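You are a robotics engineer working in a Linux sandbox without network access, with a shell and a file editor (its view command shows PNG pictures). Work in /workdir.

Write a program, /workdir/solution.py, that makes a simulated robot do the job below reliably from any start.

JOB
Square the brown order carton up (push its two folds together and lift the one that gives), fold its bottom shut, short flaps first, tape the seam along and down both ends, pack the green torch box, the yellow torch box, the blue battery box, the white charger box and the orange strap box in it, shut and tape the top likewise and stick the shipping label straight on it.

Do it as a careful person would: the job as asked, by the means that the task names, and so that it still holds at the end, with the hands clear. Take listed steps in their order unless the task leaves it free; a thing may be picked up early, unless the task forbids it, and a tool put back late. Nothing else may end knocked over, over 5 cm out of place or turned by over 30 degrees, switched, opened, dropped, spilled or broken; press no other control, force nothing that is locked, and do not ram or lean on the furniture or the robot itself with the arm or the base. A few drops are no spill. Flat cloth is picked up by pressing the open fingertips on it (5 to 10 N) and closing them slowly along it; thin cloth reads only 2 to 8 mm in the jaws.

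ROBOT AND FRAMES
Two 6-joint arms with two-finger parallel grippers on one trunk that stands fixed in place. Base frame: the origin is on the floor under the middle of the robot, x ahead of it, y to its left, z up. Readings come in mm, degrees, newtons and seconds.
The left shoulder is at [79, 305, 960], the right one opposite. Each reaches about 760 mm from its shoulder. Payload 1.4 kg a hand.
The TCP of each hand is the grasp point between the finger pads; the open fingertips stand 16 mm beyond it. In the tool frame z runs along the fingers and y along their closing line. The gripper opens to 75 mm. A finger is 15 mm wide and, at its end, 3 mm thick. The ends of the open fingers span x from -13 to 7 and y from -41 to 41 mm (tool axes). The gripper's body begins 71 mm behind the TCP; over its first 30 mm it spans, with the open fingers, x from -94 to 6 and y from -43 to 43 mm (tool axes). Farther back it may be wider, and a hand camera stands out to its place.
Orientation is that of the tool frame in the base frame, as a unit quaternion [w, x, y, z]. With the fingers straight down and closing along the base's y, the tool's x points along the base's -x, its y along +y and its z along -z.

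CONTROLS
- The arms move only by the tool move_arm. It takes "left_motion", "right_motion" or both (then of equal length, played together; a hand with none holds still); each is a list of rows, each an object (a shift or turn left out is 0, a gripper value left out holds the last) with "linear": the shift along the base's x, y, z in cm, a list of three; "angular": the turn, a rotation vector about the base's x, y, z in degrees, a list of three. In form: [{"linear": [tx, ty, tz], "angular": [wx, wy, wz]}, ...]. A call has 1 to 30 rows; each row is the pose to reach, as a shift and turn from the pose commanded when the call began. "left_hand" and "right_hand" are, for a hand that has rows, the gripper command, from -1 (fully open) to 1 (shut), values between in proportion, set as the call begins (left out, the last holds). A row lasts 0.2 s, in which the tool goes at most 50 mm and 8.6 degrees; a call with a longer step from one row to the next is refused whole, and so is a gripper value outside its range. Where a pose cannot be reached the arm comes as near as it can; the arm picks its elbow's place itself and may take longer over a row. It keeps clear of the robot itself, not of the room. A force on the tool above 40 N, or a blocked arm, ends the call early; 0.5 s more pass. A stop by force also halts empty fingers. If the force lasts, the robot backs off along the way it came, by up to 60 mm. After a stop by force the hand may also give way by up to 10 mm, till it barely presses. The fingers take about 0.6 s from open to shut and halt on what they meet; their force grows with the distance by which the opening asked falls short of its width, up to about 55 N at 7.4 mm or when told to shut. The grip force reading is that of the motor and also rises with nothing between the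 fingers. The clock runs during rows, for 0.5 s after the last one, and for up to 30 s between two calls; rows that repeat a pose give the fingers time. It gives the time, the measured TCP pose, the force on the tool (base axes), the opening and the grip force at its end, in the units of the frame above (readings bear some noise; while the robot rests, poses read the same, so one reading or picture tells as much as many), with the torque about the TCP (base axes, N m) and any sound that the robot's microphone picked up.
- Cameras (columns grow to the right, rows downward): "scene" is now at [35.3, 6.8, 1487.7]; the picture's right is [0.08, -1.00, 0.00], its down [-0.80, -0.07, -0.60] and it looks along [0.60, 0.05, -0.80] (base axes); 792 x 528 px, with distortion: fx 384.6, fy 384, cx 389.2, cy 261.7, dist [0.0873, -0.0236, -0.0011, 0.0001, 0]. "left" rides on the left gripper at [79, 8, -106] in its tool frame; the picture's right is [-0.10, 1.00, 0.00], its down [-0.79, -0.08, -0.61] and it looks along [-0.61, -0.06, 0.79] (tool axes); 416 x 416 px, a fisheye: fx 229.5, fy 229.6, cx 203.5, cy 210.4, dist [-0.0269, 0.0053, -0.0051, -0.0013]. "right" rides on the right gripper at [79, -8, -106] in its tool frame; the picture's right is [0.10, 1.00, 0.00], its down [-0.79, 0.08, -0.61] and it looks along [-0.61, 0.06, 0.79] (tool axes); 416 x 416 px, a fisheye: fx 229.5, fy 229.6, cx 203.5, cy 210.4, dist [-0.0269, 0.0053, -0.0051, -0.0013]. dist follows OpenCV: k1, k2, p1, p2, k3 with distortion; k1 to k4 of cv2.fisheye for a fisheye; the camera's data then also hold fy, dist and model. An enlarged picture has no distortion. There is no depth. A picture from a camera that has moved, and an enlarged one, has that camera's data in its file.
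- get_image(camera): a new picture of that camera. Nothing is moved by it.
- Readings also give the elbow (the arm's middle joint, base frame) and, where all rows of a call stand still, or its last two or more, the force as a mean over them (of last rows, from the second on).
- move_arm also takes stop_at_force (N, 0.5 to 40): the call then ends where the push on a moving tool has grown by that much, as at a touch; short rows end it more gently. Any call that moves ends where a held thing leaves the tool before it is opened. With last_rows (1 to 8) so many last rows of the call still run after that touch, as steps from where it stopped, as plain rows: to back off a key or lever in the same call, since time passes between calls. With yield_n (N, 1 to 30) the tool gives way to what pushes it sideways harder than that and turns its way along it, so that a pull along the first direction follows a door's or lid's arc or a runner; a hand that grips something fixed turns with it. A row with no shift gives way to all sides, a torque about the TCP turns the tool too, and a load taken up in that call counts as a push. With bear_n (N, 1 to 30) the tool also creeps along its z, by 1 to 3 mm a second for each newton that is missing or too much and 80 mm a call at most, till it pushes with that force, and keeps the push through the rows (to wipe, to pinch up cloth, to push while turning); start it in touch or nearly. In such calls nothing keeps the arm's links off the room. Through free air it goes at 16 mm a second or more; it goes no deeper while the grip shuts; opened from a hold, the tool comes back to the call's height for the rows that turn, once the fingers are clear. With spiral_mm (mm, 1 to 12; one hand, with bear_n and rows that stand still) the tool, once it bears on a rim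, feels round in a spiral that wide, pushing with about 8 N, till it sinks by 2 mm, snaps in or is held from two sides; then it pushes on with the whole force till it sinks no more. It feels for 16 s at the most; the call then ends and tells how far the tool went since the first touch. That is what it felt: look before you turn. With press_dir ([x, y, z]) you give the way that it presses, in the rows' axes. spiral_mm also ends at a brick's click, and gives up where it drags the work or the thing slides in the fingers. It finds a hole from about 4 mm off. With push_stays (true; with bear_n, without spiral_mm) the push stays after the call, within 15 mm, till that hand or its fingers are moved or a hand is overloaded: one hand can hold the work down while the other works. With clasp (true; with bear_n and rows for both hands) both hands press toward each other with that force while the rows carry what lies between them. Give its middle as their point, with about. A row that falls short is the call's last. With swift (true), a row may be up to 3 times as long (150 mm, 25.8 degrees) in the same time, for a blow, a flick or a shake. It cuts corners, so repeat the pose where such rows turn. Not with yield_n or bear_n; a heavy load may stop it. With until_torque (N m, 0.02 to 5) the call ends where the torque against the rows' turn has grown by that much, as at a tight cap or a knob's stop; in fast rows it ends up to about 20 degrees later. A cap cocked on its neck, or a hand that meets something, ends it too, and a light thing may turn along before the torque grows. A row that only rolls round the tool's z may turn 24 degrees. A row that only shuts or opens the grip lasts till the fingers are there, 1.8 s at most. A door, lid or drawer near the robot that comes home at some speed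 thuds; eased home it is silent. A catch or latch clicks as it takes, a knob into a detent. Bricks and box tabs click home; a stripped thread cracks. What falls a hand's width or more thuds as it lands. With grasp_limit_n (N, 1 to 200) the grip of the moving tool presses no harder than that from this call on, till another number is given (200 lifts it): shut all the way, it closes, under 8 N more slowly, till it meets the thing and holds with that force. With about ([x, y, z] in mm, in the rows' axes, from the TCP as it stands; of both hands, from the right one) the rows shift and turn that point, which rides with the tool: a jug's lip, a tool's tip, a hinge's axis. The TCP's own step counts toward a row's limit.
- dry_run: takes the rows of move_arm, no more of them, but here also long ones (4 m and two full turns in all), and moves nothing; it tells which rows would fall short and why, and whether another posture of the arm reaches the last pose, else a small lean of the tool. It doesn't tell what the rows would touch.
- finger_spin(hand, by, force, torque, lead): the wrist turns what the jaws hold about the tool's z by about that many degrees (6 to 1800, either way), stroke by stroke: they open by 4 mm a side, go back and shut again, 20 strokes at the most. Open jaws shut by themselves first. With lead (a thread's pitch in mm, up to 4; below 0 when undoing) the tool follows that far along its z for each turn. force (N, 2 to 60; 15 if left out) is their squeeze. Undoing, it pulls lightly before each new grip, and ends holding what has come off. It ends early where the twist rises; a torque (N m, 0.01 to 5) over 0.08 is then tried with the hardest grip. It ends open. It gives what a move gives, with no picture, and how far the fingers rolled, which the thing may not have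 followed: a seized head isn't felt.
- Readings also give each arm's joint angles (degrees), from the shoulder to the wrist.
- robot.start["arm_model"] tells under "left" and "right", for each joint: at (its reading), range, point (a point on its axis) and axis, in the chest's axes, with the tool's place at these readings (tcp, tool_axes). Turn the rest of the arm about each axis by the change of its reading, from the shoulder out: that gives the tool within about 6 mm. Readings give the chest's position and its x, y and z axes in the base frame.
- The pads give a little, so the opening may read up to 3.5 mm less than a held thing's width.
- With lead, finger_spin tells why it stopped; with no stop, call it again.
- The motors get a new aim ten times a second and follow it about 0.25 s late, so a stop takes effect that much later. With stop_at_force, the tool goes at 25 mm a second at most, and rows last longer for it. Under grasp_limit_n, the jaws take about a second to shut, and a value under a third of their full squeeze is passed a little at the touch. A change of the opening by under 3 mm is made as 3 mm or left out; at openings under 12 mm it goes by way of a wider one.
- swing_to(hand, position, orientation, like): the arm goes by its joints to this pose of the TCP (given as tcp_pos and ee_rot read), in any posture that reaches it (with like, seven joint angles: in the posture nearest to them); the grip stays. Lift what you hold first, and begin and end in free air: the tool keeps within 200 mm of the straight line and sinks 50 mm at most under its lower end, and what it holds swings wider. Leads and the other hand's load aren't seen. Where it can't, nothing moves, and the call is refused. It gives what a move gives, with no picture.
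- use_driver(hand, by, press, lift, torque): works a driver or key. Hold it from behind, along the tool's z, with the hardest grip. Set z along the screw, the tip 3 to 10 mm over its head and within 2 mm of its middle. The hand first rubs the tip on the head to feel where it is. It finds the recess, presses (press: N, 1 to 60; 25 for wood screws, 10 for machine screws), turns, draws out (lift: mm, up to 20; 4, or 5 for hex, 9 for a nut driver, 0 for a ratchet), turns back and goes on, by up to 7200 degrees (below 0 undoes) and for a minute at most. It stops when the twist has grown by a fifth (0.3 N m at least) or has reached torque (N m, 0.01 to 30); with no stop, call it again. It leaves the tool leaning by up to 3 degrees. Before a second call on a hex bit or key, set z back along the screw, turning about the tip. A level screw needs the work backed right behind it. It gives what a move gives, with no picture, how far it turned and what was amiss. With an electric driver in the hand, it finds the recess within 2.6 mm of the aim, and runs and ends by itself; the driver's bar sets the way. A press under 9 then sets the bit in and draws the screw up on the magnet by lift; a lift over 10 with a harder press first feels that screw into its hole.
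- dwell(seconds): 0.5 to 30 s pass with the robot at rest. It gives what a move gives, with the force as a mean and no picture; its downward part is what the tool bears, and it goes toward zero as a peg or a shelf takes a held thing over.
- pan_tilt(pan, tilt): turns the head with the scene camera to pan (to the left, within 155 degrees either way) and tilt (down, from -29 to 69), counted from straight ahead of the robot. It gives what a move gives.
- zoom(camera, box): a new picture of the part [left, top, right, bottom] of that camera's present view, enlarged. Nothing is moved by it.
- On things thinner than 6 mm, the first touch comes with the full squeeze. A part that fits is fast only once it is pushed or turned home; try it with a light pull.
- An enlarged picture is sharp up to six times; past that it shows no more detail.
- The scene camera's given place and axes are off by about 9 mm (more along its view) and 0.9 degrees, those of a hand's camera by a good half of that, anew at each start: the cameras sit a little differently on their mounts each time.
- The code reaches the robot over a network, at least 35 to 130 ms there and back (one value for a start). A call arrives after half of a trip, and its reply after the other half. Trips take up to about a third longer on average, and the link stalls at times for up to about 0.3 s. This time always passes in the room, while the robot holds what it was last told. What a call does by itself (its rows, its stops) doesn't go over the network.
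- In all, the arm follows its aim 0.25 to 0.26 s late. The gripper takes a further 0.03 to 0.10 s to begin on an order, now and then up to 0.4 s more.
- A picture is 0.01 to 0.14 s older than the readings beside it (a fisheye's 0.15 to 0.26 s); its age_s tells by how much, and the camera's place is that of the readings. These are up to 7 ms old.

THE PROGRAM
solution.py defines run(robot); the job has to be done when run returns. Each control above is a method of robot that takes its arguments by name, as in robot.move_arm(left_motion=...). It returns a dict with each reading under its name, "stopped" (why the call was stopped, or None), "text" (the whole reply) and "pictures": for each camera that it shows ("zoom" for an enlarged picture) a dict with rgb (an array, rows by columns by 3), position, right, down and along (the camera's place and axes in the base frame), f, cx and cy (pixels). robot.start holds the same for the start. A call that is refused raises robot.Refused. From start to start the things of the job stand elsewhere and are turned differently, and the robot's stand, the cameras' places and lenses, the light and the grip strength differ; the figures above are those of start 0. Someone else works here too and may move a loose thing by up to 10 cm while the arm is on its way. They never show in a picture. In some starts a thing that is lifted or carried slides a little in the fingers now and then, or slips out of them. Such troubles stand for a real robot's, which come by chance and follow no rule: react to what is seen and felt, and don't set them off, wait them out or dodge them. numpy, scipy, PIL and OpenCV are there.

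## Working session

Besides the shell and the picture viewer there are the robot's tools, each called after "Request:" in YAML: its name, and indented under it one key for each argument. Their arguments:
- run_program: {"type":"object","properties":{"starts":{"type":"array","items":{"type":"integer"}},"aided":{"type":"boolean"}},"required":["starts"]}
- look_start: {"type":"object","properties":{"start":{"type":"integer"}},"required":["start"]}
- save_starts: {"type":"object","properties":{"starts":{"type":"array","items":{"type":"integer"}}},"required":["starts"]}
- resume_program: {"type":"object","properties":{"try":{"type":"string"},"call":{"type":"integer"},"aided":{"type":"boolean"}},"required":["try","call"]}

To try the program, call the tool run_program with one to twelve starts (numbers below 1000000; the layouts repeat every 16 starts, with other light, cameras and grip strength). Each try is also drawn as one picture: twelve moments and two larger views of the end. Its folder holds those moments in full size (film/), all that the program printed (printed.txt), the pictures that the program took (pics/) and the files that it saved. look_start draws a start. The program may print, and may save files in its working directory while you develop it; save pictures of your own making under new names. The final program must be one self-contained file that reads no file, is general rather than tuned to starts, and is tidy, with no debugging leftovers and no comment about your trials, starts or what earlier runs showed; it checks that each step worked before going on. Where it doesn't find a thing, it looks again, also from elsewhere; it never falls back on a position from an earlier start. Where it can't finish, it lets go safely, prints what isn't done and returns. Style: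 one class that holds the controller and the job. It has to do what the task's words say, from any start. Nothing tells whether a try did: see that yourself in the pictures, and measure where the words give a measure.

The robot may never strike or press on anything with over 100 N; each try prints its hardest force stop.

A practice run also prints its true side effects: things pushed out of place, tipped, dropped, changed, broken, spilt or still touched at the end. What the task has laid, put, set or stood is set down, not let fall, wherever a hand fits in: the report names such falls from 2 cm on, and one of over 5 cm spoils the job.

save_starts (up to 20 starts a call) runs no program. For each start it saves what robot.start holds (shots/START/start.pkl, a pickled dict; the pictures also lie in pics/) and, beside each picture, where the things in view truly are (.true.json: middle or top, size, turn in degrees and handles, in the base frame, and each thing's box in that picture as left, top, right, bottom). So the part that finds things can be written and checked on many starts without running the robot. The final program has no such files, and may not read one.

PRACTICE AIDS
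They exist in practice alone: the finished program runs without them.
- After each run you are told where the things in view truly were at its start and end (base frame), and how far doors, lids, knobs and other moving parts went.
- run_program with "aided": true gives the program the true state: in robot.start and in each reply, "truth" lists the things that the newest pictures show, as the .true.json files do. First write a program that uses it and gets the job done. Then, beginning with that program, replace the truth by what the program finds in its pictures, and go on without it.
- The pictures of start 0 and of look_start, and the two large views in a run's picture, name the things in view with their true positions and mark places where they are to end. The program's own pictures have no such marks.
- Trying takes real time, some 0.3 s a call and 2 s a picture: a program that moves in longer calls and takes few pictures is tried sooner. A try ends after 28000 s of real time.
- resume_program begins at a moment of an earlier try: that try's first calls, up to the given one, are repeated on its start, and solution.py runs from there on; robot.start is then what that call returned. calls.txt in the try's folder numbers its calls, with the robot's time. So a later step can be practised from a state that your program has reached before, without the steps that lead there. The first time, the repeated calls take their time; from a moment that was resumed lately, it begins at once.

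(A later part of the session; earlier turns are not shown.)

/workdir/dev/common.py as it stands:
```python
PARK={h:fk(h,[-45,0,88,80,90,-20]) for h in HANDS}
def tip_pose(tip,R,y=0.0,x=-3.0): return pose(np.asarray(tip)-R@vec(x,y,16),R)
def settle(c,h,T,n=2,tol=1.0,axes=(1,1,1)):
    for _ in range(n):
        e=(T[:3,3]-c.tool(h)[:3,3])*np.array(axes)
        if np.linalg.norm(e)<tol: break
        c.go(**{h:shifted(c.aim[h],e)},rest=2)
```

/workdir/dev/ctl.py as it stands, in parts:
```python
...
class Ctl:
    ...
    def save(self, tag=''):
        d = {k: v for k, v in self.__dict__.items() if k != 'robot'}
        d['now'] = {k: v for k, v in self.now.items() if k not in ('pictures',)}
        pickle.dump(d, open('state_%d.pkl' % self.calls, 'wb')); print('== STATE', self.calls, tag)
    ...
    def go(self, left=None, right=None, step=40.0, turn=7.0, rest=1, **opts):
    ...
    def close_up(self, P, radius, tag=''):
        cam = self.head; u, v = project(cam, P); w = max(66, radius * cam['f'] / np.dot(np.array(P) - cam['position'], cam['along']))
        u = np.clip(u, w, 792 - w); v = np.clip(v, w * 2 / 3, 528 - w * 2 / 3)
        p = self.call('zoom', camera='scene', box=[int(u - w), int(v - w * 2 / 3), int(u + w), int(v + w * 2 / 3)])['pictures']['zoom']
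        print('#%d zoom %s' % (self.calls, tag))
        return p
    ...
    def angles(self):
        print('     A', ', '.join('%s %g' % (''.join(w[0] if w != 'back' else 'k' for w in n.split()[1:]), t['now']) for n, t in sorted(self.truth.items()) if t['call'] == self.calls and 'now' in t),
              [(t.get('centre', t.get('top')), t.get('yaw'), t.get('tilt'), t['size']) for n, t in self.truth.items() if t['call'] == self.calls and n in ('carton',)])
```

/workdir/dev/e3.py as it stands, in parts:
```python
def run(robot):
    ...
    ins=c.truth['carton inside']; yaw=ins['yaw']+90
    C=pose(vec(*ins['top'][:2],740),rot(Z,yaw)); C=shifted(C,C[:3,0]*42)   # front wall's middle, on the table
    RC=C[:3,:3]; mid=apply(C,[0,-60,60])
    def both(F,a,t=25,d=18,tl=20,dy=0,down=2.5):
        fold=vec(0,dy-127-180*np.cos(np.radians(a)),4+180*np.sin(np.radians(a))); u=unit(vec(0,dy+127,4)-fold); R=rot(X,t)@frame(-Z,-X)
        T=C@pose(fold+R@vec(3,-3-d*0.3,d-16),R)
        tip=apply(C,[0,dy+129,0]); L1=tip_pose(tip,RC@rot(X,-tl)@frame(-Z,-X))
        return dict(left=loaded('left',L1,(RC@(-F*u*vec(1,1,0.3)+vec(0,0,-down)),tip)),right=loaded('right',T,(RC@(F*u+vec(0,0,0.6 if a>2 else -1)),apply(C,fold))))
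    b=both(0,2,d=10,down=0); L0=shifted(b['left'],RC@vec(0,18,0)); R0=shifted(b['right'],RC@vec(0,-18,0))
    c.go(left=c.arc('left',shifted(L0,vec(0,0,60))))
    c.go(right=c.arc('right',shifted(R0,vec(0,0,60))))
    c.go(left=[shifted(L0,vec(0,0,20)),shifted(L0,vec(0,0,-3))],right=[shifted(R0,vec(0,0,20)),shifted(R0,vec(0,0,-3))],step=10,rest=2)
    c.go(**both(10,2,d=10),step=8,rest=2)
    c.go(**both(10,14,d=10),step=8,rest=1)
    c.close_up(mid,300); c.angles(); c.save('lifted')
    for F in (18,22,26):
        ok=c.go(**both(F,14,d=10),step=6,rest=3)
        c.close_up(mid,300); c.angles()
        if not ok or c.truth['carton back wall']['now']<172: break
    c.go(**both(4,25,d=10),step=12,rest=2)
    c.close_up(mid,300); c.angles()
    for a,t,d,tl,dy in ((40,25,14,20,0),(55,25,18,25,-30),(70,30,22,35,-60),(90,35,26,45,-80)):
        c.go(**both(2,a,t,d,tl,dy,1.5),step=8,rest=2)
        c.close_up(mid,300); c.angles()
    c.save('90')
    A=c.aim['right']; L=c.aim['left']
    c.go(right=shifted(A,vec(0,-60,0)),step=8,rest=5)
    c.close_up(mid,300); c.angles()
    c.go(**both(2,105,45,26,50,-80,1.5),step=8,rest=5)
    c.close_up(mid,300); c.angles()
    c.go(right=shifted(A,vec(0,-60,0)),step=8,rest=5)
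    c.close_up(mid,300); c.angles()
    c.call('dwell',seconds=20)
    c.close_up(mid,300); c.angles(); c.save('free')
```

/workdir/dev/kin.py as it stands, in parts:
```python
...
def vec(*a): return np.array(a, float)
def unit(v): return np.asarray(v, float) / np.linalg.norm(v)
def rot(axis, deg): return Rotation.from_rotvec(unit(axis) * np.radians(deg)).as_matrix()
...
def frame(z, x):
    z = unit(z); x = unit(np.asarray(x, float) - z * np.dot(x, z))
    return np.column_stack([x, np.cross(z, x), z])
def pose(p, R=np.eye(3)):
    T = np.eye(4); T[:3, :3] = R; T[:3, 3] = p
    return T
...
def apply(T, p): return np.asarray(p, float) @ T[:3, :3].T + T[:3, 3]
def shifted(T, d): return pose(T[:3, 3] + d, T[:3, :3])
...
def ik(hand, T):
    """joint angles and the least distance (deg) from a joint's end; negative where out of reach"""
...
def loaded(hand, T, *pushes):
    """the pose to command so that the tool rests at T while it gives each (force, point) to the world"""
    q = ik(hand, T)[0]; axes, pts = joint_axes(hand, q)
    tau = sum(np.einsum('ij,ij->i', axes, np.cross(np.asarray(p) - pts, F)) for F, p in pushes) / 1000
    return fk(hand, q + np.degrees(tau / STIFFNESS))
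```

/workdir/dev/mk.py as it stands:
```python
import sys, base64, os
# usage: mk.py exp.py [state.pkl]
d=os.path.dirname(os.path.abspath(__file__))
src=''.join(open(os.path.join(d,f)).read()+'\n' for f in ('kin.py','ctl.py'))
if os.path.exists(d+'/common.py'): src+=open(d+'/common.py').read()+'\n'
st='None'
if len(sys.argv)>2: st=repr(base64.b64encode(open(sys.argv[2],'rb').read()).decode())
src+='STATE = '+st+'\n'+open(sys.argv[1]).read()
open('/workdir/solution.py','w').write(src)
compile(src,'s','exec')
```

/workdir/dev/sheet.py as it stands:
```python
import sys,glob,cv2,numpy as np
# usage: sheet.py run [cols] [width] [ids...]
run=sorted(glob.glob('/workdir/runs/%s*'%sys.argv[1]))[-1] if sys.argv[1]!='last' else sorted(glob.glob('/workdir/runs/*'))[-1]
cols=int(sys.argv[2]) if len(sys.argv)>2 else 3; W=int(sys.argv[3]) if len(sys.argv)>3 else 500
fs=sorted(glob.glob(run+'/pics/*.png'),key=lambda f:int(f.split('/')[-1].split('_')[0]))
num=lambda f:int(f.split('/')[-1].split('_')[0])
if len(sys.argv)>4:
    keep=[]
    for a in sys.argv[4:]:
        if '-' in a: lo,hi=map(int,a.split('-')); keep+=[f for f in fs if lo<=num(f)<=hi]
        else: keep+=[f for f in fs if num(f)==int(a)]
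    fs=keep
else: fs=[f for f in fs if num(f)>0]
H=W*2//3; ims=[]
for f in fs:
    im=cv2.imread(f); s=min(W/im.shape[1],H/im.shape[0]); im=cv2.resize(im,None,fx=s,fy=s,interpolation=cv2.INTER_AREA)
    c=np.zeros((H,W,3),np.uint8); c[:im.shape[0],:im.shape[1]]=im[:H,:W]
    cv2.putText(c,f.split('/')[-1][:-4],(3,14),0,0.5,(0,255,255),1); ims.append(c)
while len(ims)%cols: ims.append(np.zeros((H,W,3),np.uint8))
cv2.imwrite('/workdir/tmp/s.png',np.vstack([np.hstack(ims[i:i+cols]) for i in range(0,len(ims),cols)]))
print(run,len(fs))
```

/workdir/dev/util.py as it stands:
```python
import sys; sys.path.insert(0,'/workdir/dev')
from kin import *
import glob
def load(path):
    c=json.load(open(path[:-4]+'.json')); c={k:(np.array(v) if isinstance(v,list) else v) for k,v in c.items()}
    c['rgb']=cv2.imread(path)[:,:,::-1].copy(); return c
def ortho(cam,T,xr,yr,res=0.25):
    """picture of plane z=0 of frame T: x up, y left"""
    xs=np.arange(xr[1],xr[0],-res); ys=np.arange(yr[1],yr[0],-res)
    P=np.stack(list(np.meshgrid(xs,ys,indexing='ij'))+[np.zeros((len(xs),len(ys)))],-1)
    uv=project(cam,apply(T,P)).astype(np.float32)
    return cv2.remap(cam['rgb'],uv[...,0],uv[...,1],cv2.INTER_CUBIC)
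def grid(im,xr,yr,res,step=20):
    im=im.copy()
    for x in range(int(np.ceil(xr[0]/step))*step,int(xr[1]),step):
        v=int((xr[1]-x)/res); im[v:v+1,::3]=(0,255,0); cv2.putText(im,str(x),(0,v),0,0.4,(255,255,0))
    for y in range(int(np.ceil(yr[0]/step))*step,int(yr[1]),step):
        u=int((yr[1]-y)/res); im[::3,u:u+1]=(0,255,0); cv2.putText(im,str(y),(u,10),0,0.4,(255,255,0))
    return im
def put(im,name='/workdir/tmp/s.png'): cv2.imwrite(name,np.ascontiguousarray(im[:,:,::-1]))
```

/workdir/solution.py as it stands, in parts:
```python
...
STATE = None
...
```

View /workdir/tmp/s.png

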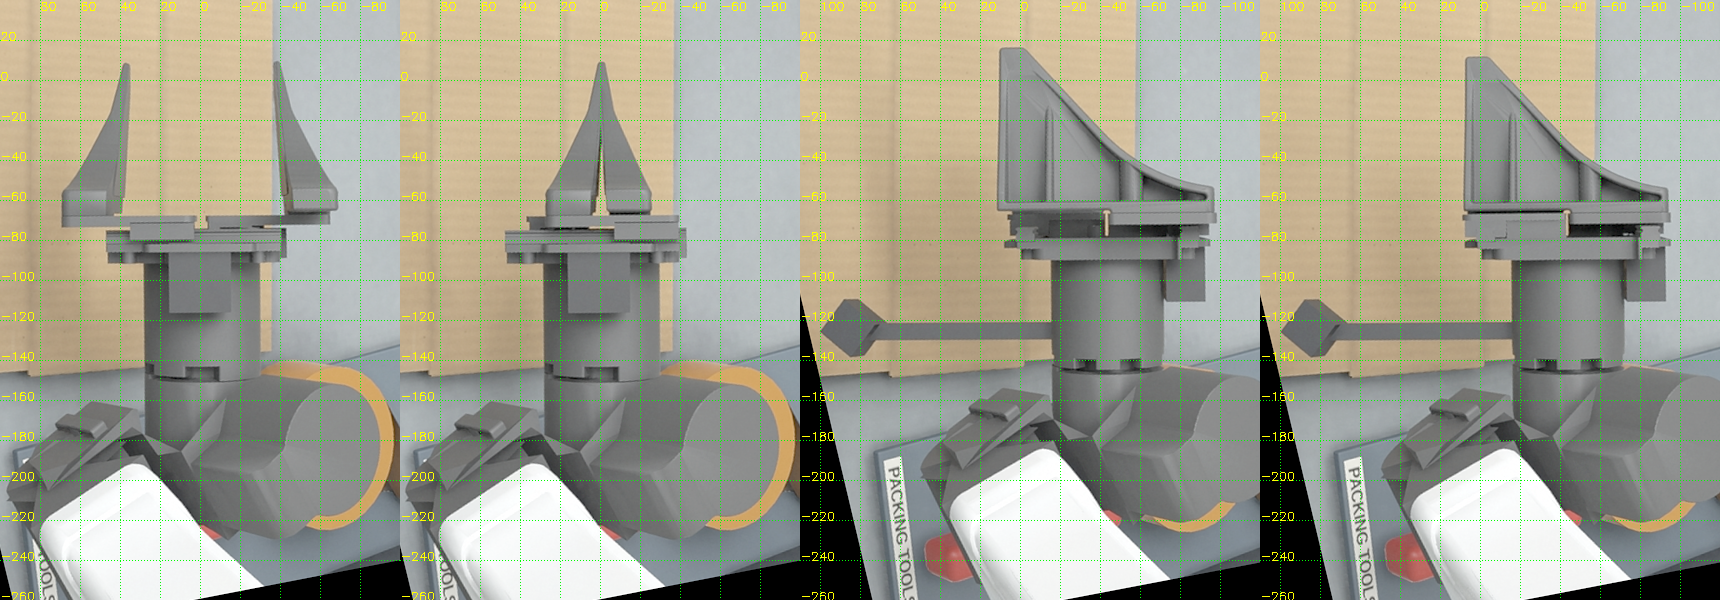

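```bash
cd /workdir; python3 - <<'EOF'
s=open('dev/e3.py').read()
s=s.replace("b=both(0,2,d=10,down=0)","b=both(0,2,8,d=8,down=0,tl=8)").replace("c.go(**both(10,2,d=10),step=8,rest=2)","c.go(**both(8,2,10,d=8,tl=10),step=8,rest=2)")
s=s.replace("c.go(**both(10,14,d=10),step=8,rest=1)","c.go(**both(8,8,12,d=8,tl=12),step=8,rest=0);c.go(**both(10,14,20,d=8,tl=20),step=8,rest=1)").replace("both(F,14,d=10)","both(F,14,20,d=8)")
s=s.replace("c.save('lifted')","c.save('lifted')\n    if c.truth['carton back wall']['centre'][2]<760: return")
s=s.replace("(70,30,22,35,-60),(90,35,26,45,-80)","(70,30,22,35,-80),(90,35,26,45,-120)").replace("105,45,26,50,-80","105,45,26,50,-120")
open('dev/e3.py','w').write(s)
EOF
python3 dev/mk.py dev/e3.py
```

```text
(no output)
```

Request:
run_program:
  starts: [8]
  aided: true

```text
start 8: the program ran to its end; ended at 74 s after 33 calls; force stops 1, the hardest at 40 N; side effects: od carton is still touched; od carton left is still touched; picture: runs/010_start8/film.png
truly, at the start (base frame, mm): green torch box middle [645.0, 503.0, 776.0], turned -95.0 degrees; brown order carton inside top [377.0, 236.0, 833.0], turned -95.0 degrees; yellow torch box middle [555.0, 511.0, 776.0], turned -95.0 degrees; blue battery box middle [480.0, 570.0, 759.0], turned -95.0 degrees; white charger box middle [471.0, 467.0, 765.0], turned -95.0 degrees; orange strap box middle [405.0, 525.0, 760.0], turned -95.0 degrees; shipping label middle [470.0, -363.0, 823.0], turned -90.0 degrees; brown order carton back bottom flap middle [310.0, 61.0, 752.0], turned to 0.0 degrees (shut 90.0, open 0.0); brown order carton back wall middle [404.0, 53.0, 752.0], turned to 178.0 degrees (shut 90.0, open 0.0); brown order carton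 back top flap middle [497.0, 45.0, 752.0], turned to 0.0 degrees (shut 90.0, open 0.0); red tape gun middle [403.0, -208.0, 777.0], turned 0.0 degrees; brown order carton front bottom flap middle [326.0, 240.0, 742.0], turned to 0.0 degrees (shut 90.0, open 0.0); brown order carton left bottom flap middle [333.0, 275.0, 749.0], turned to 0.0 degrees (shut 90.0, open 0.0); brown order carton left wall middle [422.0, 267.0, 749.0], turned to 2.0 degrees (shut 90.0, open 0.0); brown order carton front top flap middle [513.0, 224.0, 742.0], turned to 0.0 degrees (shut 90.0, open 0.0); packing tools board middle [405.0, -293.0, 744.0], turned -90.0 degrees
truly, at the end (base frame, mm): brown order carton middle [416.0, 130.0, 742.0], turned -97.0 degrees; green torch box middle [645.0, 503.0, 776.0], turned -95.0 degrees; brown order carton inside top [374.0, 135.0, 834.0], turned -97.0 degrees; yellow torch box middle [555.0, 511.0, 776.0], turned -95.0 degrees; blue battery box middle [480.0, 570.0, 759.0], turned -95.0 degrees; white charger box middle [471.0, 467.0, 765.0], turned -95.0 degrees; orange strap box middle [405.0, 525.0, 760.0], turned -95.0 degrees; shipping label middle [470.0, -364.0, 823.0], turned -90.0 degrees; brown order carton left wall middle [420.0, 165.0, 751.0], turned to 3.3 degrees (shut 90.0, open 0.0); brown order carton left bottom flap middle [331.0, 176.0, 751.0], turned to 0.0 degrees (shut 90.0, open 0.0); brown order carton left top flap middle [509.0, 154.0, 751.0], turned to 0.1 degrees (shut 90.0, open 0.0); brown order carton back wall middle [395.0, -49.0, 756.0], turned to 176.7 degrees (shut 90.0, open 0.0); brown order carton front bottom flap middle [323.0, 141.0, 742.0], turned to 0.2 degrees (shut 90.0, open 0.0); brown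 order carton front top flap middle [509.0, 119.0, 742.0], turned to 0.2 degrees (shut 90.0, open 0.0); brown order carton back top flap middle [488.0, -60.0, 756.0], turned to 0.1 degrees (shut 90.0, open 0.0); red tape gun middle [403.0, -240.0, 777.0], turned 0.0 degrees
truly, parts that move: brown order carton back bottom flap turns from 90 (shut) to 0 (open) degrees: 0 at the start, 0 to 0 on the way, 0 at the end; brown order carton back wall turns from 90 (shut) to 0 (open) degrees: 178 at the start, 143.1 to 178 on the way, 176.7 at the end; brown order carton back top flap turns from 90 (shut) to 0 (open) degrees: 0 at the start, 0 to 0.1 on the way, 0.1 at the end; brown order carton front bottom flap turns from 90 (shut) to 0 (open) degrees: 0 at the start, 0 to 0.3 on the way, 0.2 at the end; brown order carton left bottom flap turns from 90 (shut) to 0 (open) degrees: 0 at the start, 0 to 0 on the way, 0 at the end; brown order carton left wall turns from 90 (shut) to 0 (open) degrees: 2 at the start, 2 to 36.9 on the way, 3.3 at the end; brown order carton front top flap turns from 90 (shut) to 0 (open) degrees: 0 at the start, 0 to 0.2 on the way, 0.2 at the end; brown order carton left top flap turns from 90 (shut) to 0 (open) degrees: 0 at the start, 0 to 0.1 on the way, 0.1 at the end
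 -1.  -18.8  -9. ] F [ 0.8 -3.7  0.9] P [-0.   4.1  0.5] w 0.0 q [27 32 90 45 71 34]
#21 zoom 
     A kw 161.4, fbf 0, lbf 0, ltf 0, lw 18.5, rbf -0.1, rtf -0.1, rw 18.5 [([419.0, 236.0, 765.0], -95.0, 10, [250.0, 96.0, 4.0])]
#22  l p [433.2 345.1 756.1] e [14.6 60.3  4.2] F [ 0.  13.3  8.3] P [  0.5 -14.9  -8.4] w 0.0 q [-14  52  85  49  67 -22]
#22  r p [390.6 -51.3 897.6] e [ -2.1 -17.   -7.5] F [ 0.6 -4.1  0.9] P [ 0.3  4.4 -0.3] w 0.0 q [25 28 93 45 66 33]
#23 zoom 
     A kw 157, fbf 0.2, lbf 0, ltf 0, lw 23, rbf -0.1, rtf -0.1, rw 23 [([423.0, 221.0, 767.0], -96.0, 11, [250.0, 96.0, 4.0])]
   ! ['stops so far: 1, the hardest at 40 N', 'stopped in row 3 (left hand): the force on the tool passed its limit at 40 N (the readings are from after the stop); the commanded pose is now the measured one']
   STOPPED stopped in row 3 (left hand): the force on the tool passed its limit at 40 N (the readings are from after the stop); the commanded pose is now the measured one
#24  l p [436.3 337.  757.5] e [0. 0. 0.] F [-3.   0.2  0.1] P [-0.   0.   0.1] w 0.0 q [-14  52  85  49  65 -22]
#24  r p [388.7 -52.7 896.5] e [0. 0. 0.] F [-1.1 -3.4 -1. ] P [-0.   0.1 -0.2] w 0.0 q [24 28 93 45 66 33]
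#25 zoom 
     A kw 143.7, fbf 0.3, lbf 0, ltf 0, lw 36.3, rbf -0.1, rtf -0.1, rw 36.3 [([424.0, 206.0, 756.0], -98.0, 6, [250.0, 96.0, 4.0])]
== STATE 25 90
   ! ['stops so far: 1, the hardest at 40 N']
#26  r p [ 391.9 -105.9  896.8] e [3.2 6.8 0.3] F [0.8 0.4 0.3] P [-0.5 -2.4  1.2] w 0.0 q [17 25 98 46 64 25]
#27 zoom 
     A kw 177.9, fbf 0.2, ftf 0.2, lbf 0, ltf 0.1, lw 2.1 [([424.0, 204.0, 742.0], -97.0, 0, [250.0, 96.0, 4.0])]
   ! ['stops so far: 1, the hardest at 40 N']
#28  l p [428.6 265.7 754.4] e [12.6 15.3  6. ] F [0.8 5.3 4.5] P [-1.4 -6.  -3.9] w 0.0 q [-12  60  82  53  43 -24]
#28  r p [401.1  40.5 906.2] e [3.4 5.1 3.6] F [0.  0.  0.3] P [-0.7 -2.2  0.4] w 0.0 q [30 32 95 21 54 46]
#29 zoom 
     A kbf 0, ktf 0.1, kw 176.7, fbf 0.2, ftf 0.2, lbf 0, ltf 0.1, lw 3.3 [([416.0, 131.0, 742.0], -97.0, 0, [250.0, 96.0, 4.0])]
   ! ['stops so far: 1, the hardest at 40 N']
#30  r p [ 391.5 -104.   897.6] e [2.8 8.7 1.1] F [ 0.9  0.6 -0.6] P [-0.5 -2.9  1.3] w 0.0 q [17 25 98 46 63 25]
#31 zoom 
     A ktf 0.1, kw 176.7, fbf 0.2, ftf 0.2, lbf 0, ltf 0.1, lw 3.3 [([416.0, 131.0, 742.0], -97.0, 0, [250.0, 96.0, 4.0])]
#33 zoom 
     A ktf 0.1, kw 176.7, fbf 0.2, ftf 0.2, lbf 0, ltf 0.1, lw 3.3 [([416.0, 130.0, 742.0], -97.0, 0, [250.0, 96.0, 4.0])]
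== STATE 33 free
```

```bash
cd /workdir; python3 dev/sheet.py last 5 320; cat $(ls -d runs/* | tail -1)/printed.txt | grep -v zoom | cut -c1-150 | sed -n 6,26p
```

```text
/workdir/runs/010_start8 14
#5  l p [429.5 381.1 756.4] e [ 0.6 -0.2  3.6] F [-0.3 -0.5  0.4] P [-0.  -0.1 -1.6] w 0.0 q [-14  49  88  45  82 -19]
#5  r p [387.5 -98.3 755.2] e [1.6 0.6 3.2] F [-1.   0.4  2.9] P [-0.1  0.2 -1.5] w 0.0 q [26 44 97 34 84 31]
#6  l p [426.7 357.2 756.3] e [13.6 33.3  2. ] F [-0.7  6.8  2.6] P [-0.8 -7.1 -2.4] w 0.0 q [-12  49  89  46  79 -17]
#6  r p [392.9 -69.6 759.6] e [ -8.4 -31.2  -9.9] F [-0.1 -6.4  0.9] P [ 0.4  6.2 -0.5] w 0.0 q [27 45 95 32 80 32]
#7  l p [426.7 357.3 756.4] e [13.6 32.6  1.3] F [-1.6  5.   0.1] P [-0.9 -6.9 -2.4] w 0.0 q [-12  49  88  47  78 -18]
#7  r p [392.  -70.2 775.4] e [ -9.5 -33.7 -16.4] F [ 0.7 -5.5 -1.7] P [0.3 6.1 1.7] w 0.0 q [27 42 96 34 79 32]
#8  l p [427.  358.6 756.6] e [16.5 39.9 -3.4] F [1.3 7.4 1. ] P [-1.2 -8.9 -2.4] w 0.0 q [-15  52  84  51  70 -22]
#8  r p [391.9 -69.9 791.4] e [ -8.4 -39.3 -22.8] F [ 0.4 -7.8 -0.1] P [0.3 8.1 1.7] w 0.0 q [ 24  39 100  30  72  31]
     A kw 178, fbf 0, lbf 0, ltf 0, lw 2, rbf -0, rtf -0 [([419.0, 232.0, 752.0], -95.0, 4, [250.0, 96.0, 4.0])]
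== STATE 9 lifted
#10  l p [426.9 356.3 756.9] e [ 29.3  74.2 -17. ] F [ 2.  15.2  1.5] P [ -2.1 -16.8  -2.1] w 0.0 q [-15  53  83  52  70 -22]
#10  r p [393.  -67.5 795.4] e [-11.3 -70.3 -38.4] F [ -2.  -15.5   0.3] P [ 1.  16.3 -0.2] w 0.0 q [ 24  38 100  30  72  30]
     A kw 178, fbf 0, lbf 0, ltf 0, lw 2, rbf -0, rtf -0 [([419.0, 232.0, 753.0], -95.0, 5, [250.0, 96.0, 4.0])]
#12  l p [426.7 355.4 757. ] e [ 35.2  90.3 -25.3] F [ 2.8 18.1  1.2] P [ -2.6 -20.7  -1.7] w 0.0 q [-15  53  84  52  70 -22]
#12  r p [393.1 -66.4 795.5] e [-11.7 -85.1 -49.3] F [ -2.  -18.6   1.6] P [ 1.2 20.2 -0.6] w 0.0 q [ 24  38 101  29  72  30]
     A kw 178, fbf 0, lbf 0, ltf 0, lw 2, rbf -0, rtf -0 [([419.0, 232.0, 753.0], -95.0, 5, [250.0, 96.0, 4.0])]
#14  l p [426.2 352.7 757. ] e [ 40.3 103.9 -34.5] F [ 2.7 24.4  2.5] P [ -3.1 -24.4  -1.3] w 0.0 q [-15  52  84  52  69 -22]
#14  r p [394.2 -61.3 802.6] e [ -9.9 -95.3 -53.8] F [ -2.3 -22.4   5.5] P [ 1.7 24.  -3. ] w 0.0 q [ 25  37 100  29  71  30]
     A kw 162.3, lbf 0, ltf 0, lw 17.7, rbf -0, rtf -0.1, rw 17.7 [([419.0, 230.0, 742.0], -95.0, 0, [250.0, 96.0, 4.0])]
#16  l p [426.9 359.3 756.4] e [ 6.2 11.1  3.8] F [0.2 1.3 1.9] P [-0.5 -2.7 -2.5] w 0.0 q [-16  53  83  52  70 -22]
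#16  r p [392.8 -64.4 820.4] e [ -1.2 -16.6 -10.5] F [-0.2 -3.3 -0.9] P [-0.3  3.5  1.3] w 0.0 q [ 24  35 100  32  69  31]
```

View /workdir/tmp/s.png

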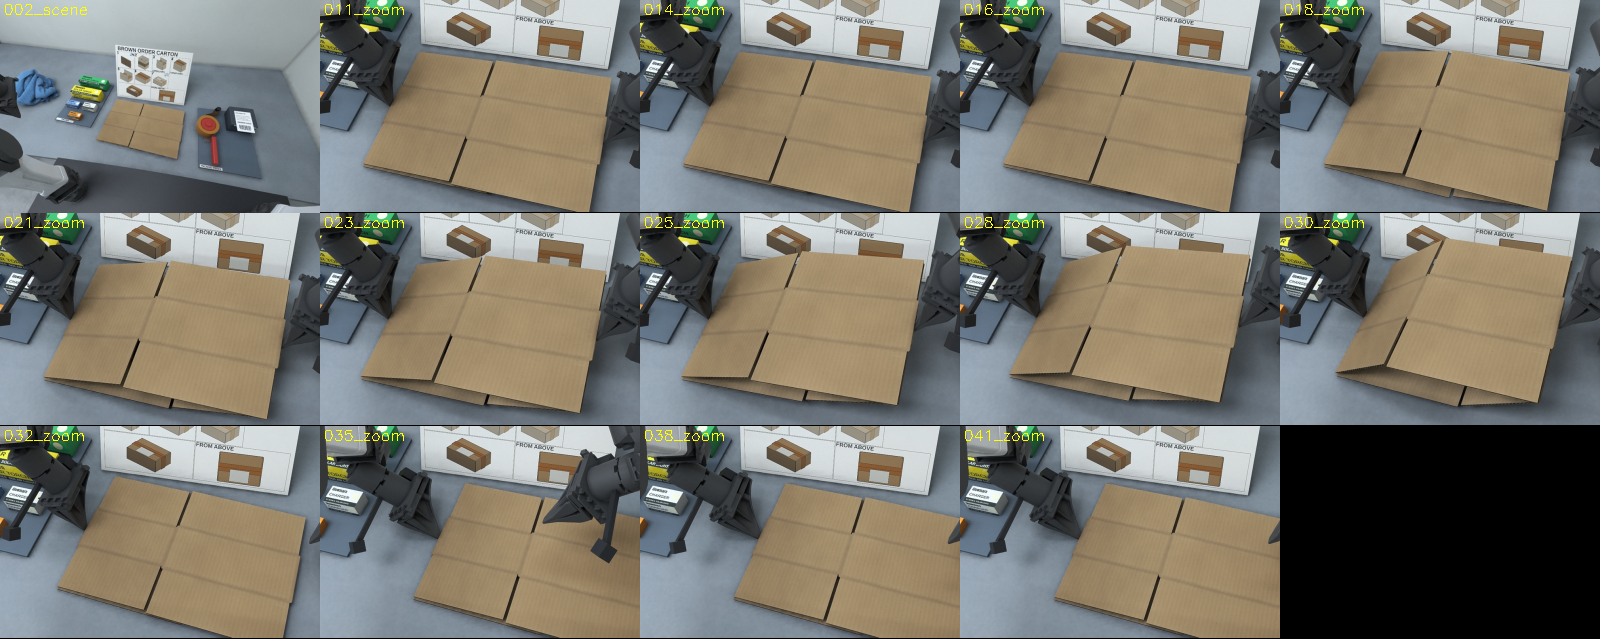

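```bash
cd /workdir; cat > dev/e3b.py <<'EOF'
def run(robot):
    c=Ctl(robot,STATE)
    C=pose(vec(377,236,740),rot(Z,-5)); C=shifted(C,C[:3,0]*42)
    RC=C[:3,:3]; mid=apply(C,[0,-100,80])
    def both(F,a,t=25,d=18,tl=20,dy=0,down=2.5,up=0):
        fold=vec(0,dy-127-180*np.cos(np.radians(a)),4+180*np.sin(np.radians(a))); u=unit(vec(0,dy+127,4)-fold); R=rot(X,t)@frame(-Z,-X)
        T=C@pose(fold+R@vec(3,-3-d*0.3,d-16),R)
        tip=apply(C,[0,dy+129,up]); L1=tip_pose(tip,RC@rot(X,-tl)@frame(-Z,-X))
        return dict(left=loaded('left',L1,(RC@(-F*u*vec(1,1,0.3)+vec(0,0,-down)),tip)),right=loaded('right',T,(RC@(F*u+vec(0,0,0.6 if a>2 else -1)),apply(C,fold))))
    c.go(**both(10,22,20,d=8),step=6,rest=1)
    for F in (22,26,30):
        ok=c.go(**both(F,22,20,d=8),step=8,rest=3)
        c.close_up(mid,300); c.angles()
        if not ok or c.truth['carton back wall']['now']<172: break
    c.go(**both(6,28,d=8),step=12,rest=2)
    for a,t,d,tl,dy,up in ((45,25,8,20,0,0),(60,25,8,20,0,6),(70,30,8,30,-60,6),(80,30,8,45,-130,6),(90,35,12,55,-150,2)):
        c.go(**both(5,a,t,d,tl,dy,0,up),step=8,rest=2)
        c.close_up(mid,300); c.angles()
    c.save('90')
    for a in (90,110,125):
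        c.go(**both(5,a,40,12,62,-150,0,2),step=8,rest=5)
        c.close_up(mid,300); c.angles()
        c.go(**both(0,a-35,40,12,62,-150,0,2),step=8,rest=5)
        c.close_up(mid,300); c.angles()
EOF
python3 dev/mk.py dev/e3b.py runs/010_start8/state_9.pkl
```

```text
(no output)
```

Request:
resume_program:
  try: "010_start8"
  call: 9
  aided: true

```text
start 8: the program ran to its end; ended at 68 s after 26 calls; force stops 0; side effects: od carton right is still touched; picture: runs/011_start8/film.png
truly, at the start (base frame, mm): green torch box middle [645.0, 503.0, 776.0], turned -95.0 degrees; brown order carton inside top [377.0, 236.0, 833.0], turned -95.0 degrees; yellow torch box middle [555.0, 511.0, 776.0], turned -95.0 degrees; blue battery box middle [480.0, 570.0, 759.0], turned -95.0 degrees; white charger box middle [471.0, 467.0, 765.0], turned -95.0 degrees; orange strap box middle [405.0, 525.0, 760.0], turned -95.0 degrees; shipping label middle [470.0, -363.0, 823.0], turned -90.0 degrees; brown order carton back bottom flap middle [310.0, 61.0, 752.0], turned to 0.0 degrees (shut 90.0, open 0.0); brown order carton back wall middle [404.0, 53.0, 752.0], turned to 178.0 degrees (shut 90.0, open 0.0); brown order carton back top flap middle [497.0, 45.0, 752.0], turned to 0.0 degrees (shut 90.0, open 0.0); red tape gun middle [403.0, -208.0, 777.0], turned 0.0 degrees; brown order carton front bottom flap middle [326.0, 240.0, 742.0], turned to 0.0 degrees (shut 90.0, open 0.0); brown order carton left bottom flap middle [333.0, 275.0, 749.0], turned to 0.0 degrees (shut 90.0, open 0.0); brown order carton left wall middle [422.0, 267.0, 749.0], turned to 2.0 degrees (shut 90.0, open 0.0); brown order carton front top flap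 middle [513.0, 224.0, 742.0], turned to 0.0 degrees (shut 90.0, open 0.0); packing tools board middle [405.0, -293.0, 744.0], turned -90.0 degrees
truly, at the end (base frame, mm): brown order carton middle [406.0, 100.0, 808.0], turned -94.0 degrees; green torch box middle [645.0, 503.0, 776.0], turned -95.0 degrees; brown order carton inside top [367.0, 152.0, 885.0], turned -94.0 degrees; yellow torch box middle [555.0, 511.0, 776.0], turned -95.0 degrees; blue battery box middle [480.0, 570.0, 759.0], turned -95.0 degrees; white charger box middle [471.0, 467.0, 765.0], turned -95.0 degrees; orange strap box middle [405.0, 525.0, 760.0], turned -95.0 degrees; shipping label middle [470.0, -363.0, 823.0], turned -90.0 degrees; brown order carton right wall middle [395.0, -46.0, 955.0], turned to 31.4 degrees (shut 90.0, open 0.0); brown order carton back wall middle [400.0, 22.0, 972.0], turned to 148.6 degrees (shut 90.0, open 0.0); brown order carton left wall middle [410.0, 169.0, 824.0], turned to 31.4 degrees (shut 90.0, open 0.0); brown order carton right bottom flap middle [306.0, -40.0, 955.0], turned to -0.1 degrees (shut 90.0, open 0.0); brown order carton right top flap middle [485.0, -53.0, 955.0], turned to -0.1 degrees (shut 90.0, open 0.0); brown order carton left top flap middle [500.0, 163.0, 825.0], turned to -0.7 degrees (shut 90.0, open 0.0); brown order carton left bottom flap middle [321.0, 175.0, 824.0], turned to -0.1 degrees (shut 90.0, open 0.0); brown order carton back bottom flap middle [307.0, 28.0, 972.0], turned to -0.0 degrees (shut 90.0, open 0.0)
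truly, parts that move: brown order carton back bottom flap turns from 90 (shut) to 0 (open) degrees: 0 at the start, -0.1 to 0 on the way, -0 at the end; brown order carton back wall turns from 90 (shut) to 0 (open) degrees: 178 at the start, 112.4 to 178 on the way, 148.6 at the end; brown order carton back top flap turns from 90 (shut) to 0 (open) degrees: 0 at the start, 0 to 0 on the way, 0 at the end; brown order carton front bottom flap turns from 90 (shut) to 0 (open) degrees: 0 at the start, 0 to 0.3 on the way, 0.3 at the end; brown order carton left bottom flap turns from 90 (shut) to 0 (open) degrees: 0 at the start, -0.1 to 0 on the way, -0.1 at the end; brown order carton left wall turns from 90 (shut) to 0 (open) degrees: 2 at the start, 2 to 67.6 on the way, 31.4 at the end; brown order carton front top flap turns from 90 (shut) to 0 (open) degrees: 0 at the start, 0 to 1 on the way, 1 at the end; brown order carton left top flap turns from 90 (shut) to 0 (open) degrees: 0 at the start, -0.8 to 0 on the way, -0.7 at the end
7] F [-1.   1.2 -1. ] P [-0.5 -2.6  1.1] w 0.0 q [ -7  61  85  52  36 -22]
#22  r p [390.  -47.5 921. ] e [-0.7 -6.1 -1.1] F [ 0.5 -0.7  0.5] P [ 0.2  2.3 -0.8] w 0.0 q [23 25 95 42 60 32]
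#23 zoom 
     A kbf -0.1, ktf -0, kw 123.9, lbf -0.1, ltf -0.8, lw 56.1, rbf -0, rtf -0.1, rw 56.1 []
== STATE 23 90
#24  l p [414.1 219.4 752.1] e [ 1.1  5.6 -6.5] F [-0.9  1.  -0.8] P [-0.3 -1.9  1.1] w 0.0 q [ -9  66  80  59  30 -28]
#24  r p [387.4 -46.9 917.9] e [-2.6 -4.1 -2.9] F [ 0.7 -0.7 -0.6] P [0.4 1.4 0.1] w 0.0 q [22 24 99 37 55 32]
#25 zoom 
     A kbf -0.1, ktf -0, kw 132, lbf -0.1, ltf -0.8, lw 48, rbf -0, rtf -0.1, rw 48 []
#26  l p [416.1 224.4 751.5] e [ 0.8 -1.4  2. ] F [-1.8  0.2  0.5] P [-0.1  0.2 -0.4] w 0.0 q [ -9  67  79  60  31 -29]
#26  r p [ 383.4 -153.5  890.8] e [ 1.  -0.7 -1.4] F [ 0.6  0.  -0.8] P [-0.3 -0.1  0.6] w 0.0 q [  6  23 108  40  51  14]
#27 zoom 
     A kbf -0, ktf 0, kw 138.5, lbf -0.1, ltf -0.8, lw 41.5, rbf -0.1 [([402.0, 83.0, 760.0], -95.0, 8, [250.0, 96.0, 4.0])]
#28  l p [414.  222.2 751.6] e [ 0.7  7.7 -7.1] F [ 1.4  2.1 -2. ] P [-0.1 -2.7  0.9] w 0.0 q [ -9  67  80  59  31 -28]
#28  r p [394.2  10.  911.5] e [-0.3 -7.   4.6] F [-1.8 -2.4  1. ] P [ 0.6  3.8 -2.9] w 0.0 q [28 30 93 32 58 40]
#29 zoom 
     A kbf -0, ktf 0, kw 145.6, lbf -0.1, ltf -0.8, lw 34.4, rbf -0.1, rtf -0.1, rw 34.4 []
#30  l p [416.  225.1 751.3] e [ 0.7 -0.7  1.8] F [-0.5 -0.4  0.5] P [-0.   0.1 -0.3] w 0.0 q [ -9  67  79  60  31 -29]
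#30  r p [387.5 -97.1 914.3] e [ 0.1 -0.8 -4.6] F [ 0.8  0.8 -0.6] P [-0.1 -0.5  1.5] w 0.0 q [ 14  22 103  40  53  25]
#31 zoom 
     A ktf 0, kw 146.6, lbf -0.1, ltf -0.8, lw 33.4, rbf -0.1, rtf -0.1, rw 33.4 [([403.0, 96.0, 793.0], -95.0, 24, [250.0, 96.0, 4.0])]
#32  l p [415.3 221.4 751.5] e [ 1.9  6.5 -7.2] F [ 2.1  1.9 -1.8] P [-0.5 -1.8  1.2] w 0.0 q [ -9  67  79  59  30 -28]
#32  r p [397.2  54.  886.2] e [-0.2 -3.5  2.8] F [-1.4 -1.2  0.4] P [ 0.3  1.9 -1.4] w 0.0 q [33 36 89 27 59 45]
#33 zoom 
     A kw 143.7, fbf 0.3, ftf 1, lbf -0.1, ltf -0.7, lw 36.3, rtf -0.1, rw 36.3 [([406.0, 122.0, 835.0], -95.0, 48, [250.0, 96.0, 4.0])]
#34  l p [415.7 224.4 751. ] e [ 0.4 -1.4  1.5] F [-0.5 -0.5  0.6] P [-0.1  0.5 -0.2] w 0.0 q [ -9  67  79  59  31 -29]
#34  r p [393.8 -51.1 921. ] e [ 2.2 -1.3 -4.3] F [ 0.1 -0.2 -0.1] P [-0.5 -0.5  1.4] w 0.0 q [21 25 98 37 55 32]
#35 zoom 
     A kbf -0, kw 148.6, lbf -0.1, ltf -0.7, lw 31.4, rbf -0.1, rtf -0.1, rw 31.4 [([406.0, 100.0, 808.0], -94.0, 32, [250.0, 96.0, 4.0])]
```

```bash
cd /workdir; python3 dev/sheet.py last 5 320; cat $(ls -d runs/* | tail -1)/printed.txt | grep -v zoom | cut -c1-150 | sed -n 3,28p
```

```text
/workdir/runs/011_start8 13
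#11  l p [426.4 353.9 757. ] e [ 34.5  88.4 -26. ] F [ 2.3 18.4  1.1] P [ -2.5 -20.3  -1.3] w 0.0 q [-15  53  84  52  69 -22]
#11  r p [393.8 -58.1 820.3] e [ -9.1 -82.1 -42.7] F [ -2.7 -19.8   3.7] P [ 1.2 19.9 -2.1] w 0.0 q [26 36 98 34 71 31]
     A kw 157.3, lbf -0.1, ltf -0.8, lw 22.7, rbf -0, rtf -0.1, rw 22.7 [([419.0, 230.0, 742.0], -95.0, 0, [250.0, 96.0, 4.0])]
#13  l p [426.6 358.4 756.6] e [ 9.2 20.   1.6] F [0.7 3.8 3.1] P [-0.8 -4.6 -2.3] w 0.0 q [-16  53  84  52  70 -22]
#13  r p [392.8 -57.1 832.8] e [ -2.6 -20.7 -11.4] F [-0.1 -4.3  0.2] P [0.  4.6 0.6] w 0.0 q [25 34 99 34 69 32]
#14  l p [426.9 359.4 756.9] e [ 7.1 17.2 -3.5] F [1.7 2.8 0.2] P [-0.6 -3.6  0.2] w 0.0 q [-16  53  84  52  70 -22]
#14  r p [394.2 -28.1 875.1] e [ -1.9 -18.1  -7.7] F [-0.4 -4.4 -0.3] P [ 0.1  4.2 -0.1] w 0.0 q [28 33 90 42 69 36]
     A kw 136.2, fbf 0.3, lbf -0.1, ltf -0.8, lw 43.8, rbf -0, rtf -0.1, rw 43.8 [([418.0, 230.0, 742.0], -95.0, 0, [250.0, 96.0, 4.0])]
#16  l p [425.5 359.4 758.6] e [ 5.3 16.4 -8. ] F [ 1.4  2.1 -2.1] P [-0.3 -3.1  2.1] w 0.0 q [-16  53  83  53  70 -22]
#16  r p [397.7  14.6 908. ] e [ -0.5 -11.4  -0.7] F [-1.8 -3.   0.9] P [ 0.2  3.2 -1.5] w 0.0 q [32 35 79 48 69 40]
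     A kw 117.9, fbf 0.3, lbf -0.1, ltf -0.8, lw 62.1, rbf -0, rtf -0.1, rw 62.1 [([417.0, 229.0, 743.0], -95.0, 1, [250.0, 96.0, 4.0])]
#18  l p [416.8 298.3 761.4] e [ 0.3  9.4 -6.3] F [ 0.   1.8 -1.7] P [ 0.2 -2.   1.4] w 0.0 q [-11  52  87  52  60 -19]
#18  r p [394.  -14.2 915.4] e [-0.5 -4.6 -3.9] F [ 1.6 -0.7 -0.1] P [0.1 0.9 0.6] w 0.0 q [28 30 87 45 64 36]
     A kbf -0.1, ktf -0, kw 112.4, lbf -0.1, ltf -0.8, lw 67.6, rbf -0, rtf -0.1, rw 67.6 []
#20  l p [414.3 235.5 760.5] e [ 1.8  8.5 -6.3] F [ 0.   1.1 -1.1] P [-0.2 -2.2  0.9] w 0.0 q [ -7  55  89  49  45 -17]
#20  r p [390.2 -54.9 921.2] e [-0.6 -4.  -4.7] F [ 1.3 -1.8 -0.4] P [-0.   0.6  1. ] w 0.0 q [23 26 93 46 63 31]
     A kbf -0.1, ktf -0, kw 116.1, lbf -0.1, ltf -0.8, lw 63.9, rbf -0, rtf -0.1, rw 63.9 []
#22  l p [414.9 220.2 753. ] e [ 2.9  8.7 -7.7] F [-1.   1.2 -1. ] P [-0.5 -2.6  1.1] w 0.0 q [ -7  61  85  52  36 -22]
#22  r p [390.  -47.5 921. ] e [-0.7 -6.1 -1.1] F [ 0.5 -0.7  0.5] P [ 0.2  2.3 -0.8] w 0.0 q [23 25 95 42 60 32]
     A kbf -0.1, ktf -0, kw 123.9, lbf -0.1, ltf -0.8, lw 56.1, rbf -0, rtf -0.1, rw 56.1 []
== STATE 23 90
#24  l p [414.1 219.4 752.1] e [ 1.1  5.6 -6.5] F [-0.9  1.  -0.8] P [-0.3 -1.9  1.1] w 0.0 q [ -9  66  80  59  30 -28]
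#24  r p [387.4 -46.9 917.9] e [-2.6 -4.1 -2.9] F [ 0.7 -0.7 -0.6] P [0.4 1.4 0.1] w 0.0 q [22 24 99 37 55 32]
     A kbf -0.1, ktf -0, kw 132, lbf -0.1, ltf -0.8, lw 48, rbf -0, rtf -0.1, rw 48 []
#26  l p [416.1 224.4 751.5] e [ 0.8 -1.4  2. ] F [-1.8  0.2  0.5] P [-0.1  0.2 -0.4] w 0.0 q [ -9  67  79  60  31 -29]
#26  r p [ 383.4 -153.5  890.8] e [ 1.  -0.7 -1.4] F [ 0.6  0.  -0.8] P [-0.3 -0.1  0.6] w 0.0 q [  6  23 108  40  51  14]
```

View /workdir/tmp/s.png

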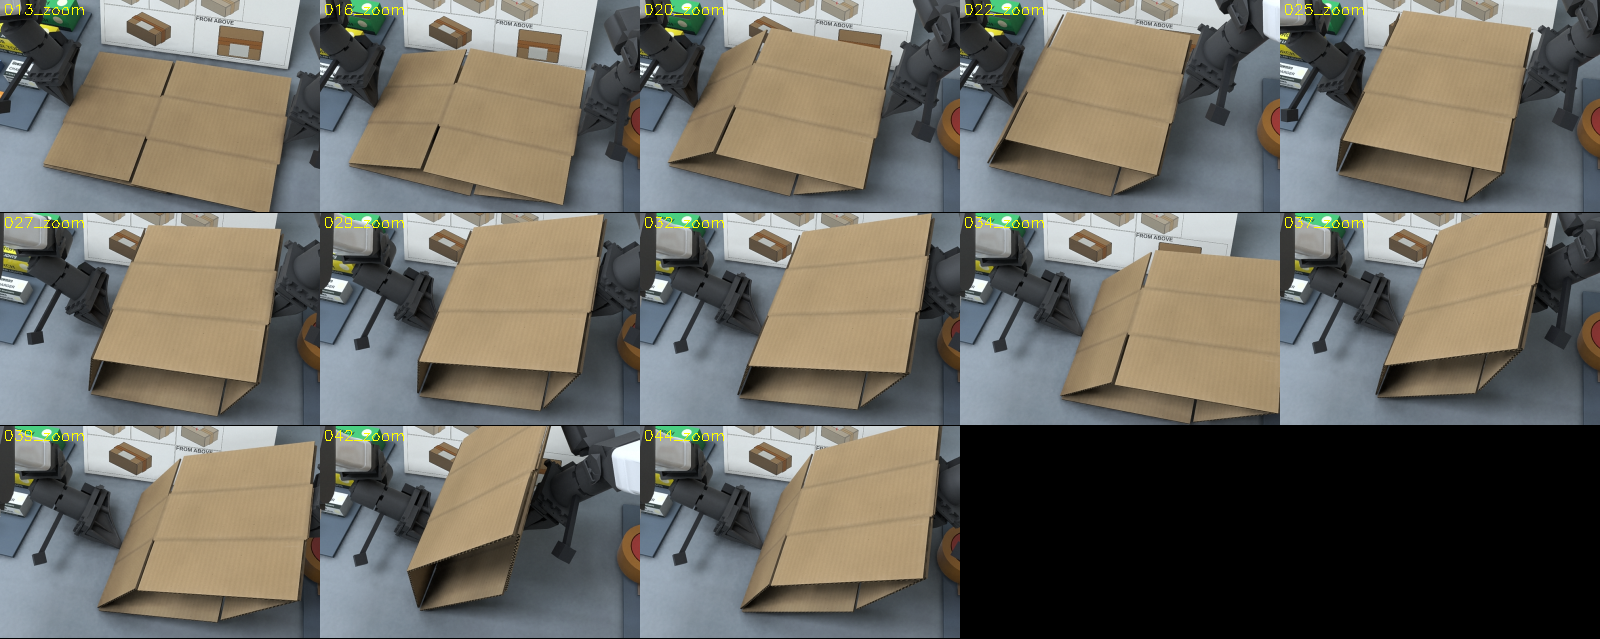

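```bash
cd /workdir
cat > tmp/gs.py <<'EOF'
import sys; sys.path.insert(0,'/workdir/dev')
from util import *
ROLLER=vec(141.5,-50.5,0)
def grip(gam,gx=-75): return pose([gx,-17,0],rot(Y,-gam)@frame(-Z,-X))   # tool in the gun frame
def gunpose(P,t,delta,tilt=0):
    g=-Z*np.cos(np.radians(delta))-t*np.sin(np.radians(delta)); gz=np.cross(g,-t); gz=unit(gz); R=np.column_stack([g,np.cross(gz,g),gz])
    return pose(P-R@ROLLER,R)
def stroke(cx,cy,az,top):
    t=-rot(Z,az)@X; c=vec(cx,cy,top)
    return [(c-t*137-Z*45,15),(c-t*137+Z*12,25),(c+Z*12,35),(c+t*137+Z*12,50),(c+t*137-Z*45,55),(c+t*137-Z*45,20)],t
for top in (932,843):
  print('top',top)
  for gam in (-15,0,20,35,50):
    res=[]
    for az in range(-180,180,15):
      for cx in (330,380,430,480,530):
        for cy in (-50,0,50,100,150):
          pts,t=stroke(cx,cy,az,top)
          m=min(ik('right',gunpose(P,t,d)@grip(gam))[1] for P,d in pts)
          res.append((round(m,1),az,cx,cy))
    res.sort(reverse=True); print(gam,[tuple(map(float,r)) for r in res[:4]],sum(r[0]>3 for r in res))
EOF
python3 tmp/gs.py
```

```text
top 932
-15 [(-21.8, -90.0, 330.0, 100.0), (-23.7, -105.0, 380.0, -50.0), (-24.3, -105.0, 430.0, 0.0), (-25.7, -90.0, 330.0, 50.0)] 0
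0 [(-47.0, 30.0, 380.0, 150.0), (-47.0, 30.0, 380.0, 100.0), (-47.0, 30.0, 330.0, 150.0), (-47.0, 30.0, 330.0, 100.0)] 0
20 [(7.2, 15.0, 380.0, -50.0), (5.4, 15.0, 380.0, 0.0), (-5.8, 15.0, 330.0, 0.0), (-7.0, 0.0, 480.0, -50.0)] 2
35 [(1.1, 15.0, 380.0, -50.0), (0.3, 15.0, 380.0, 0.0), (-5.9, 15.0, 380.0, 50.0), (-7.3, 0.0, 430.0, -50.0)] 0
50 [(-13.6, 15.0, 380.0, 0.0), (-20.1, 15.0, 380.0, 50.0), (-21.3, 0.0, 430.0, 0.0), (-21.9, 0.0, 430.0, -50.0)] 0
top 843
-15 [(-32.8, -105.0, 480.0, -50.0), (-33.1, -90.0, 380.0, 100.0), (-33.5, -105.0, 480.0, 0.0), (-34.1, -90.0, 380.0, 50.0)] 0
0 [(-47.0, 30.0, 430.0, 150.0), (-47.0, 30.0, 380.0, 150.0), (-47.0, 30.0, 380.0, 100.0), (-47.0, 30.0, 330.0, 150.0)] 0
20 [(-0.6, 30.0, 330.0, 0.0), (-3.7, 15.0, 430.0, 50.0), (-4.2, 15.0, 380.0, -50.0), (-4.5, 15.0, 430.0, -50.0)] 0
35 [(3.5, 30.0, 330.0, 0.0), (-1.5, 15.0, 430.0, -50.0), (-4.7, 30.0, 330.0, 50.0), (-6.7, 15.0, 430.0, 0.0)] 1
50 [(-6.6, 0.0, 480.0, -50.0), (-7.5, 15.0, 430.0, -50.0), (-8.3, 30.0, 330.0, 100.0), (-9.0, 15.0, 430.0, 0.0)] 0
```

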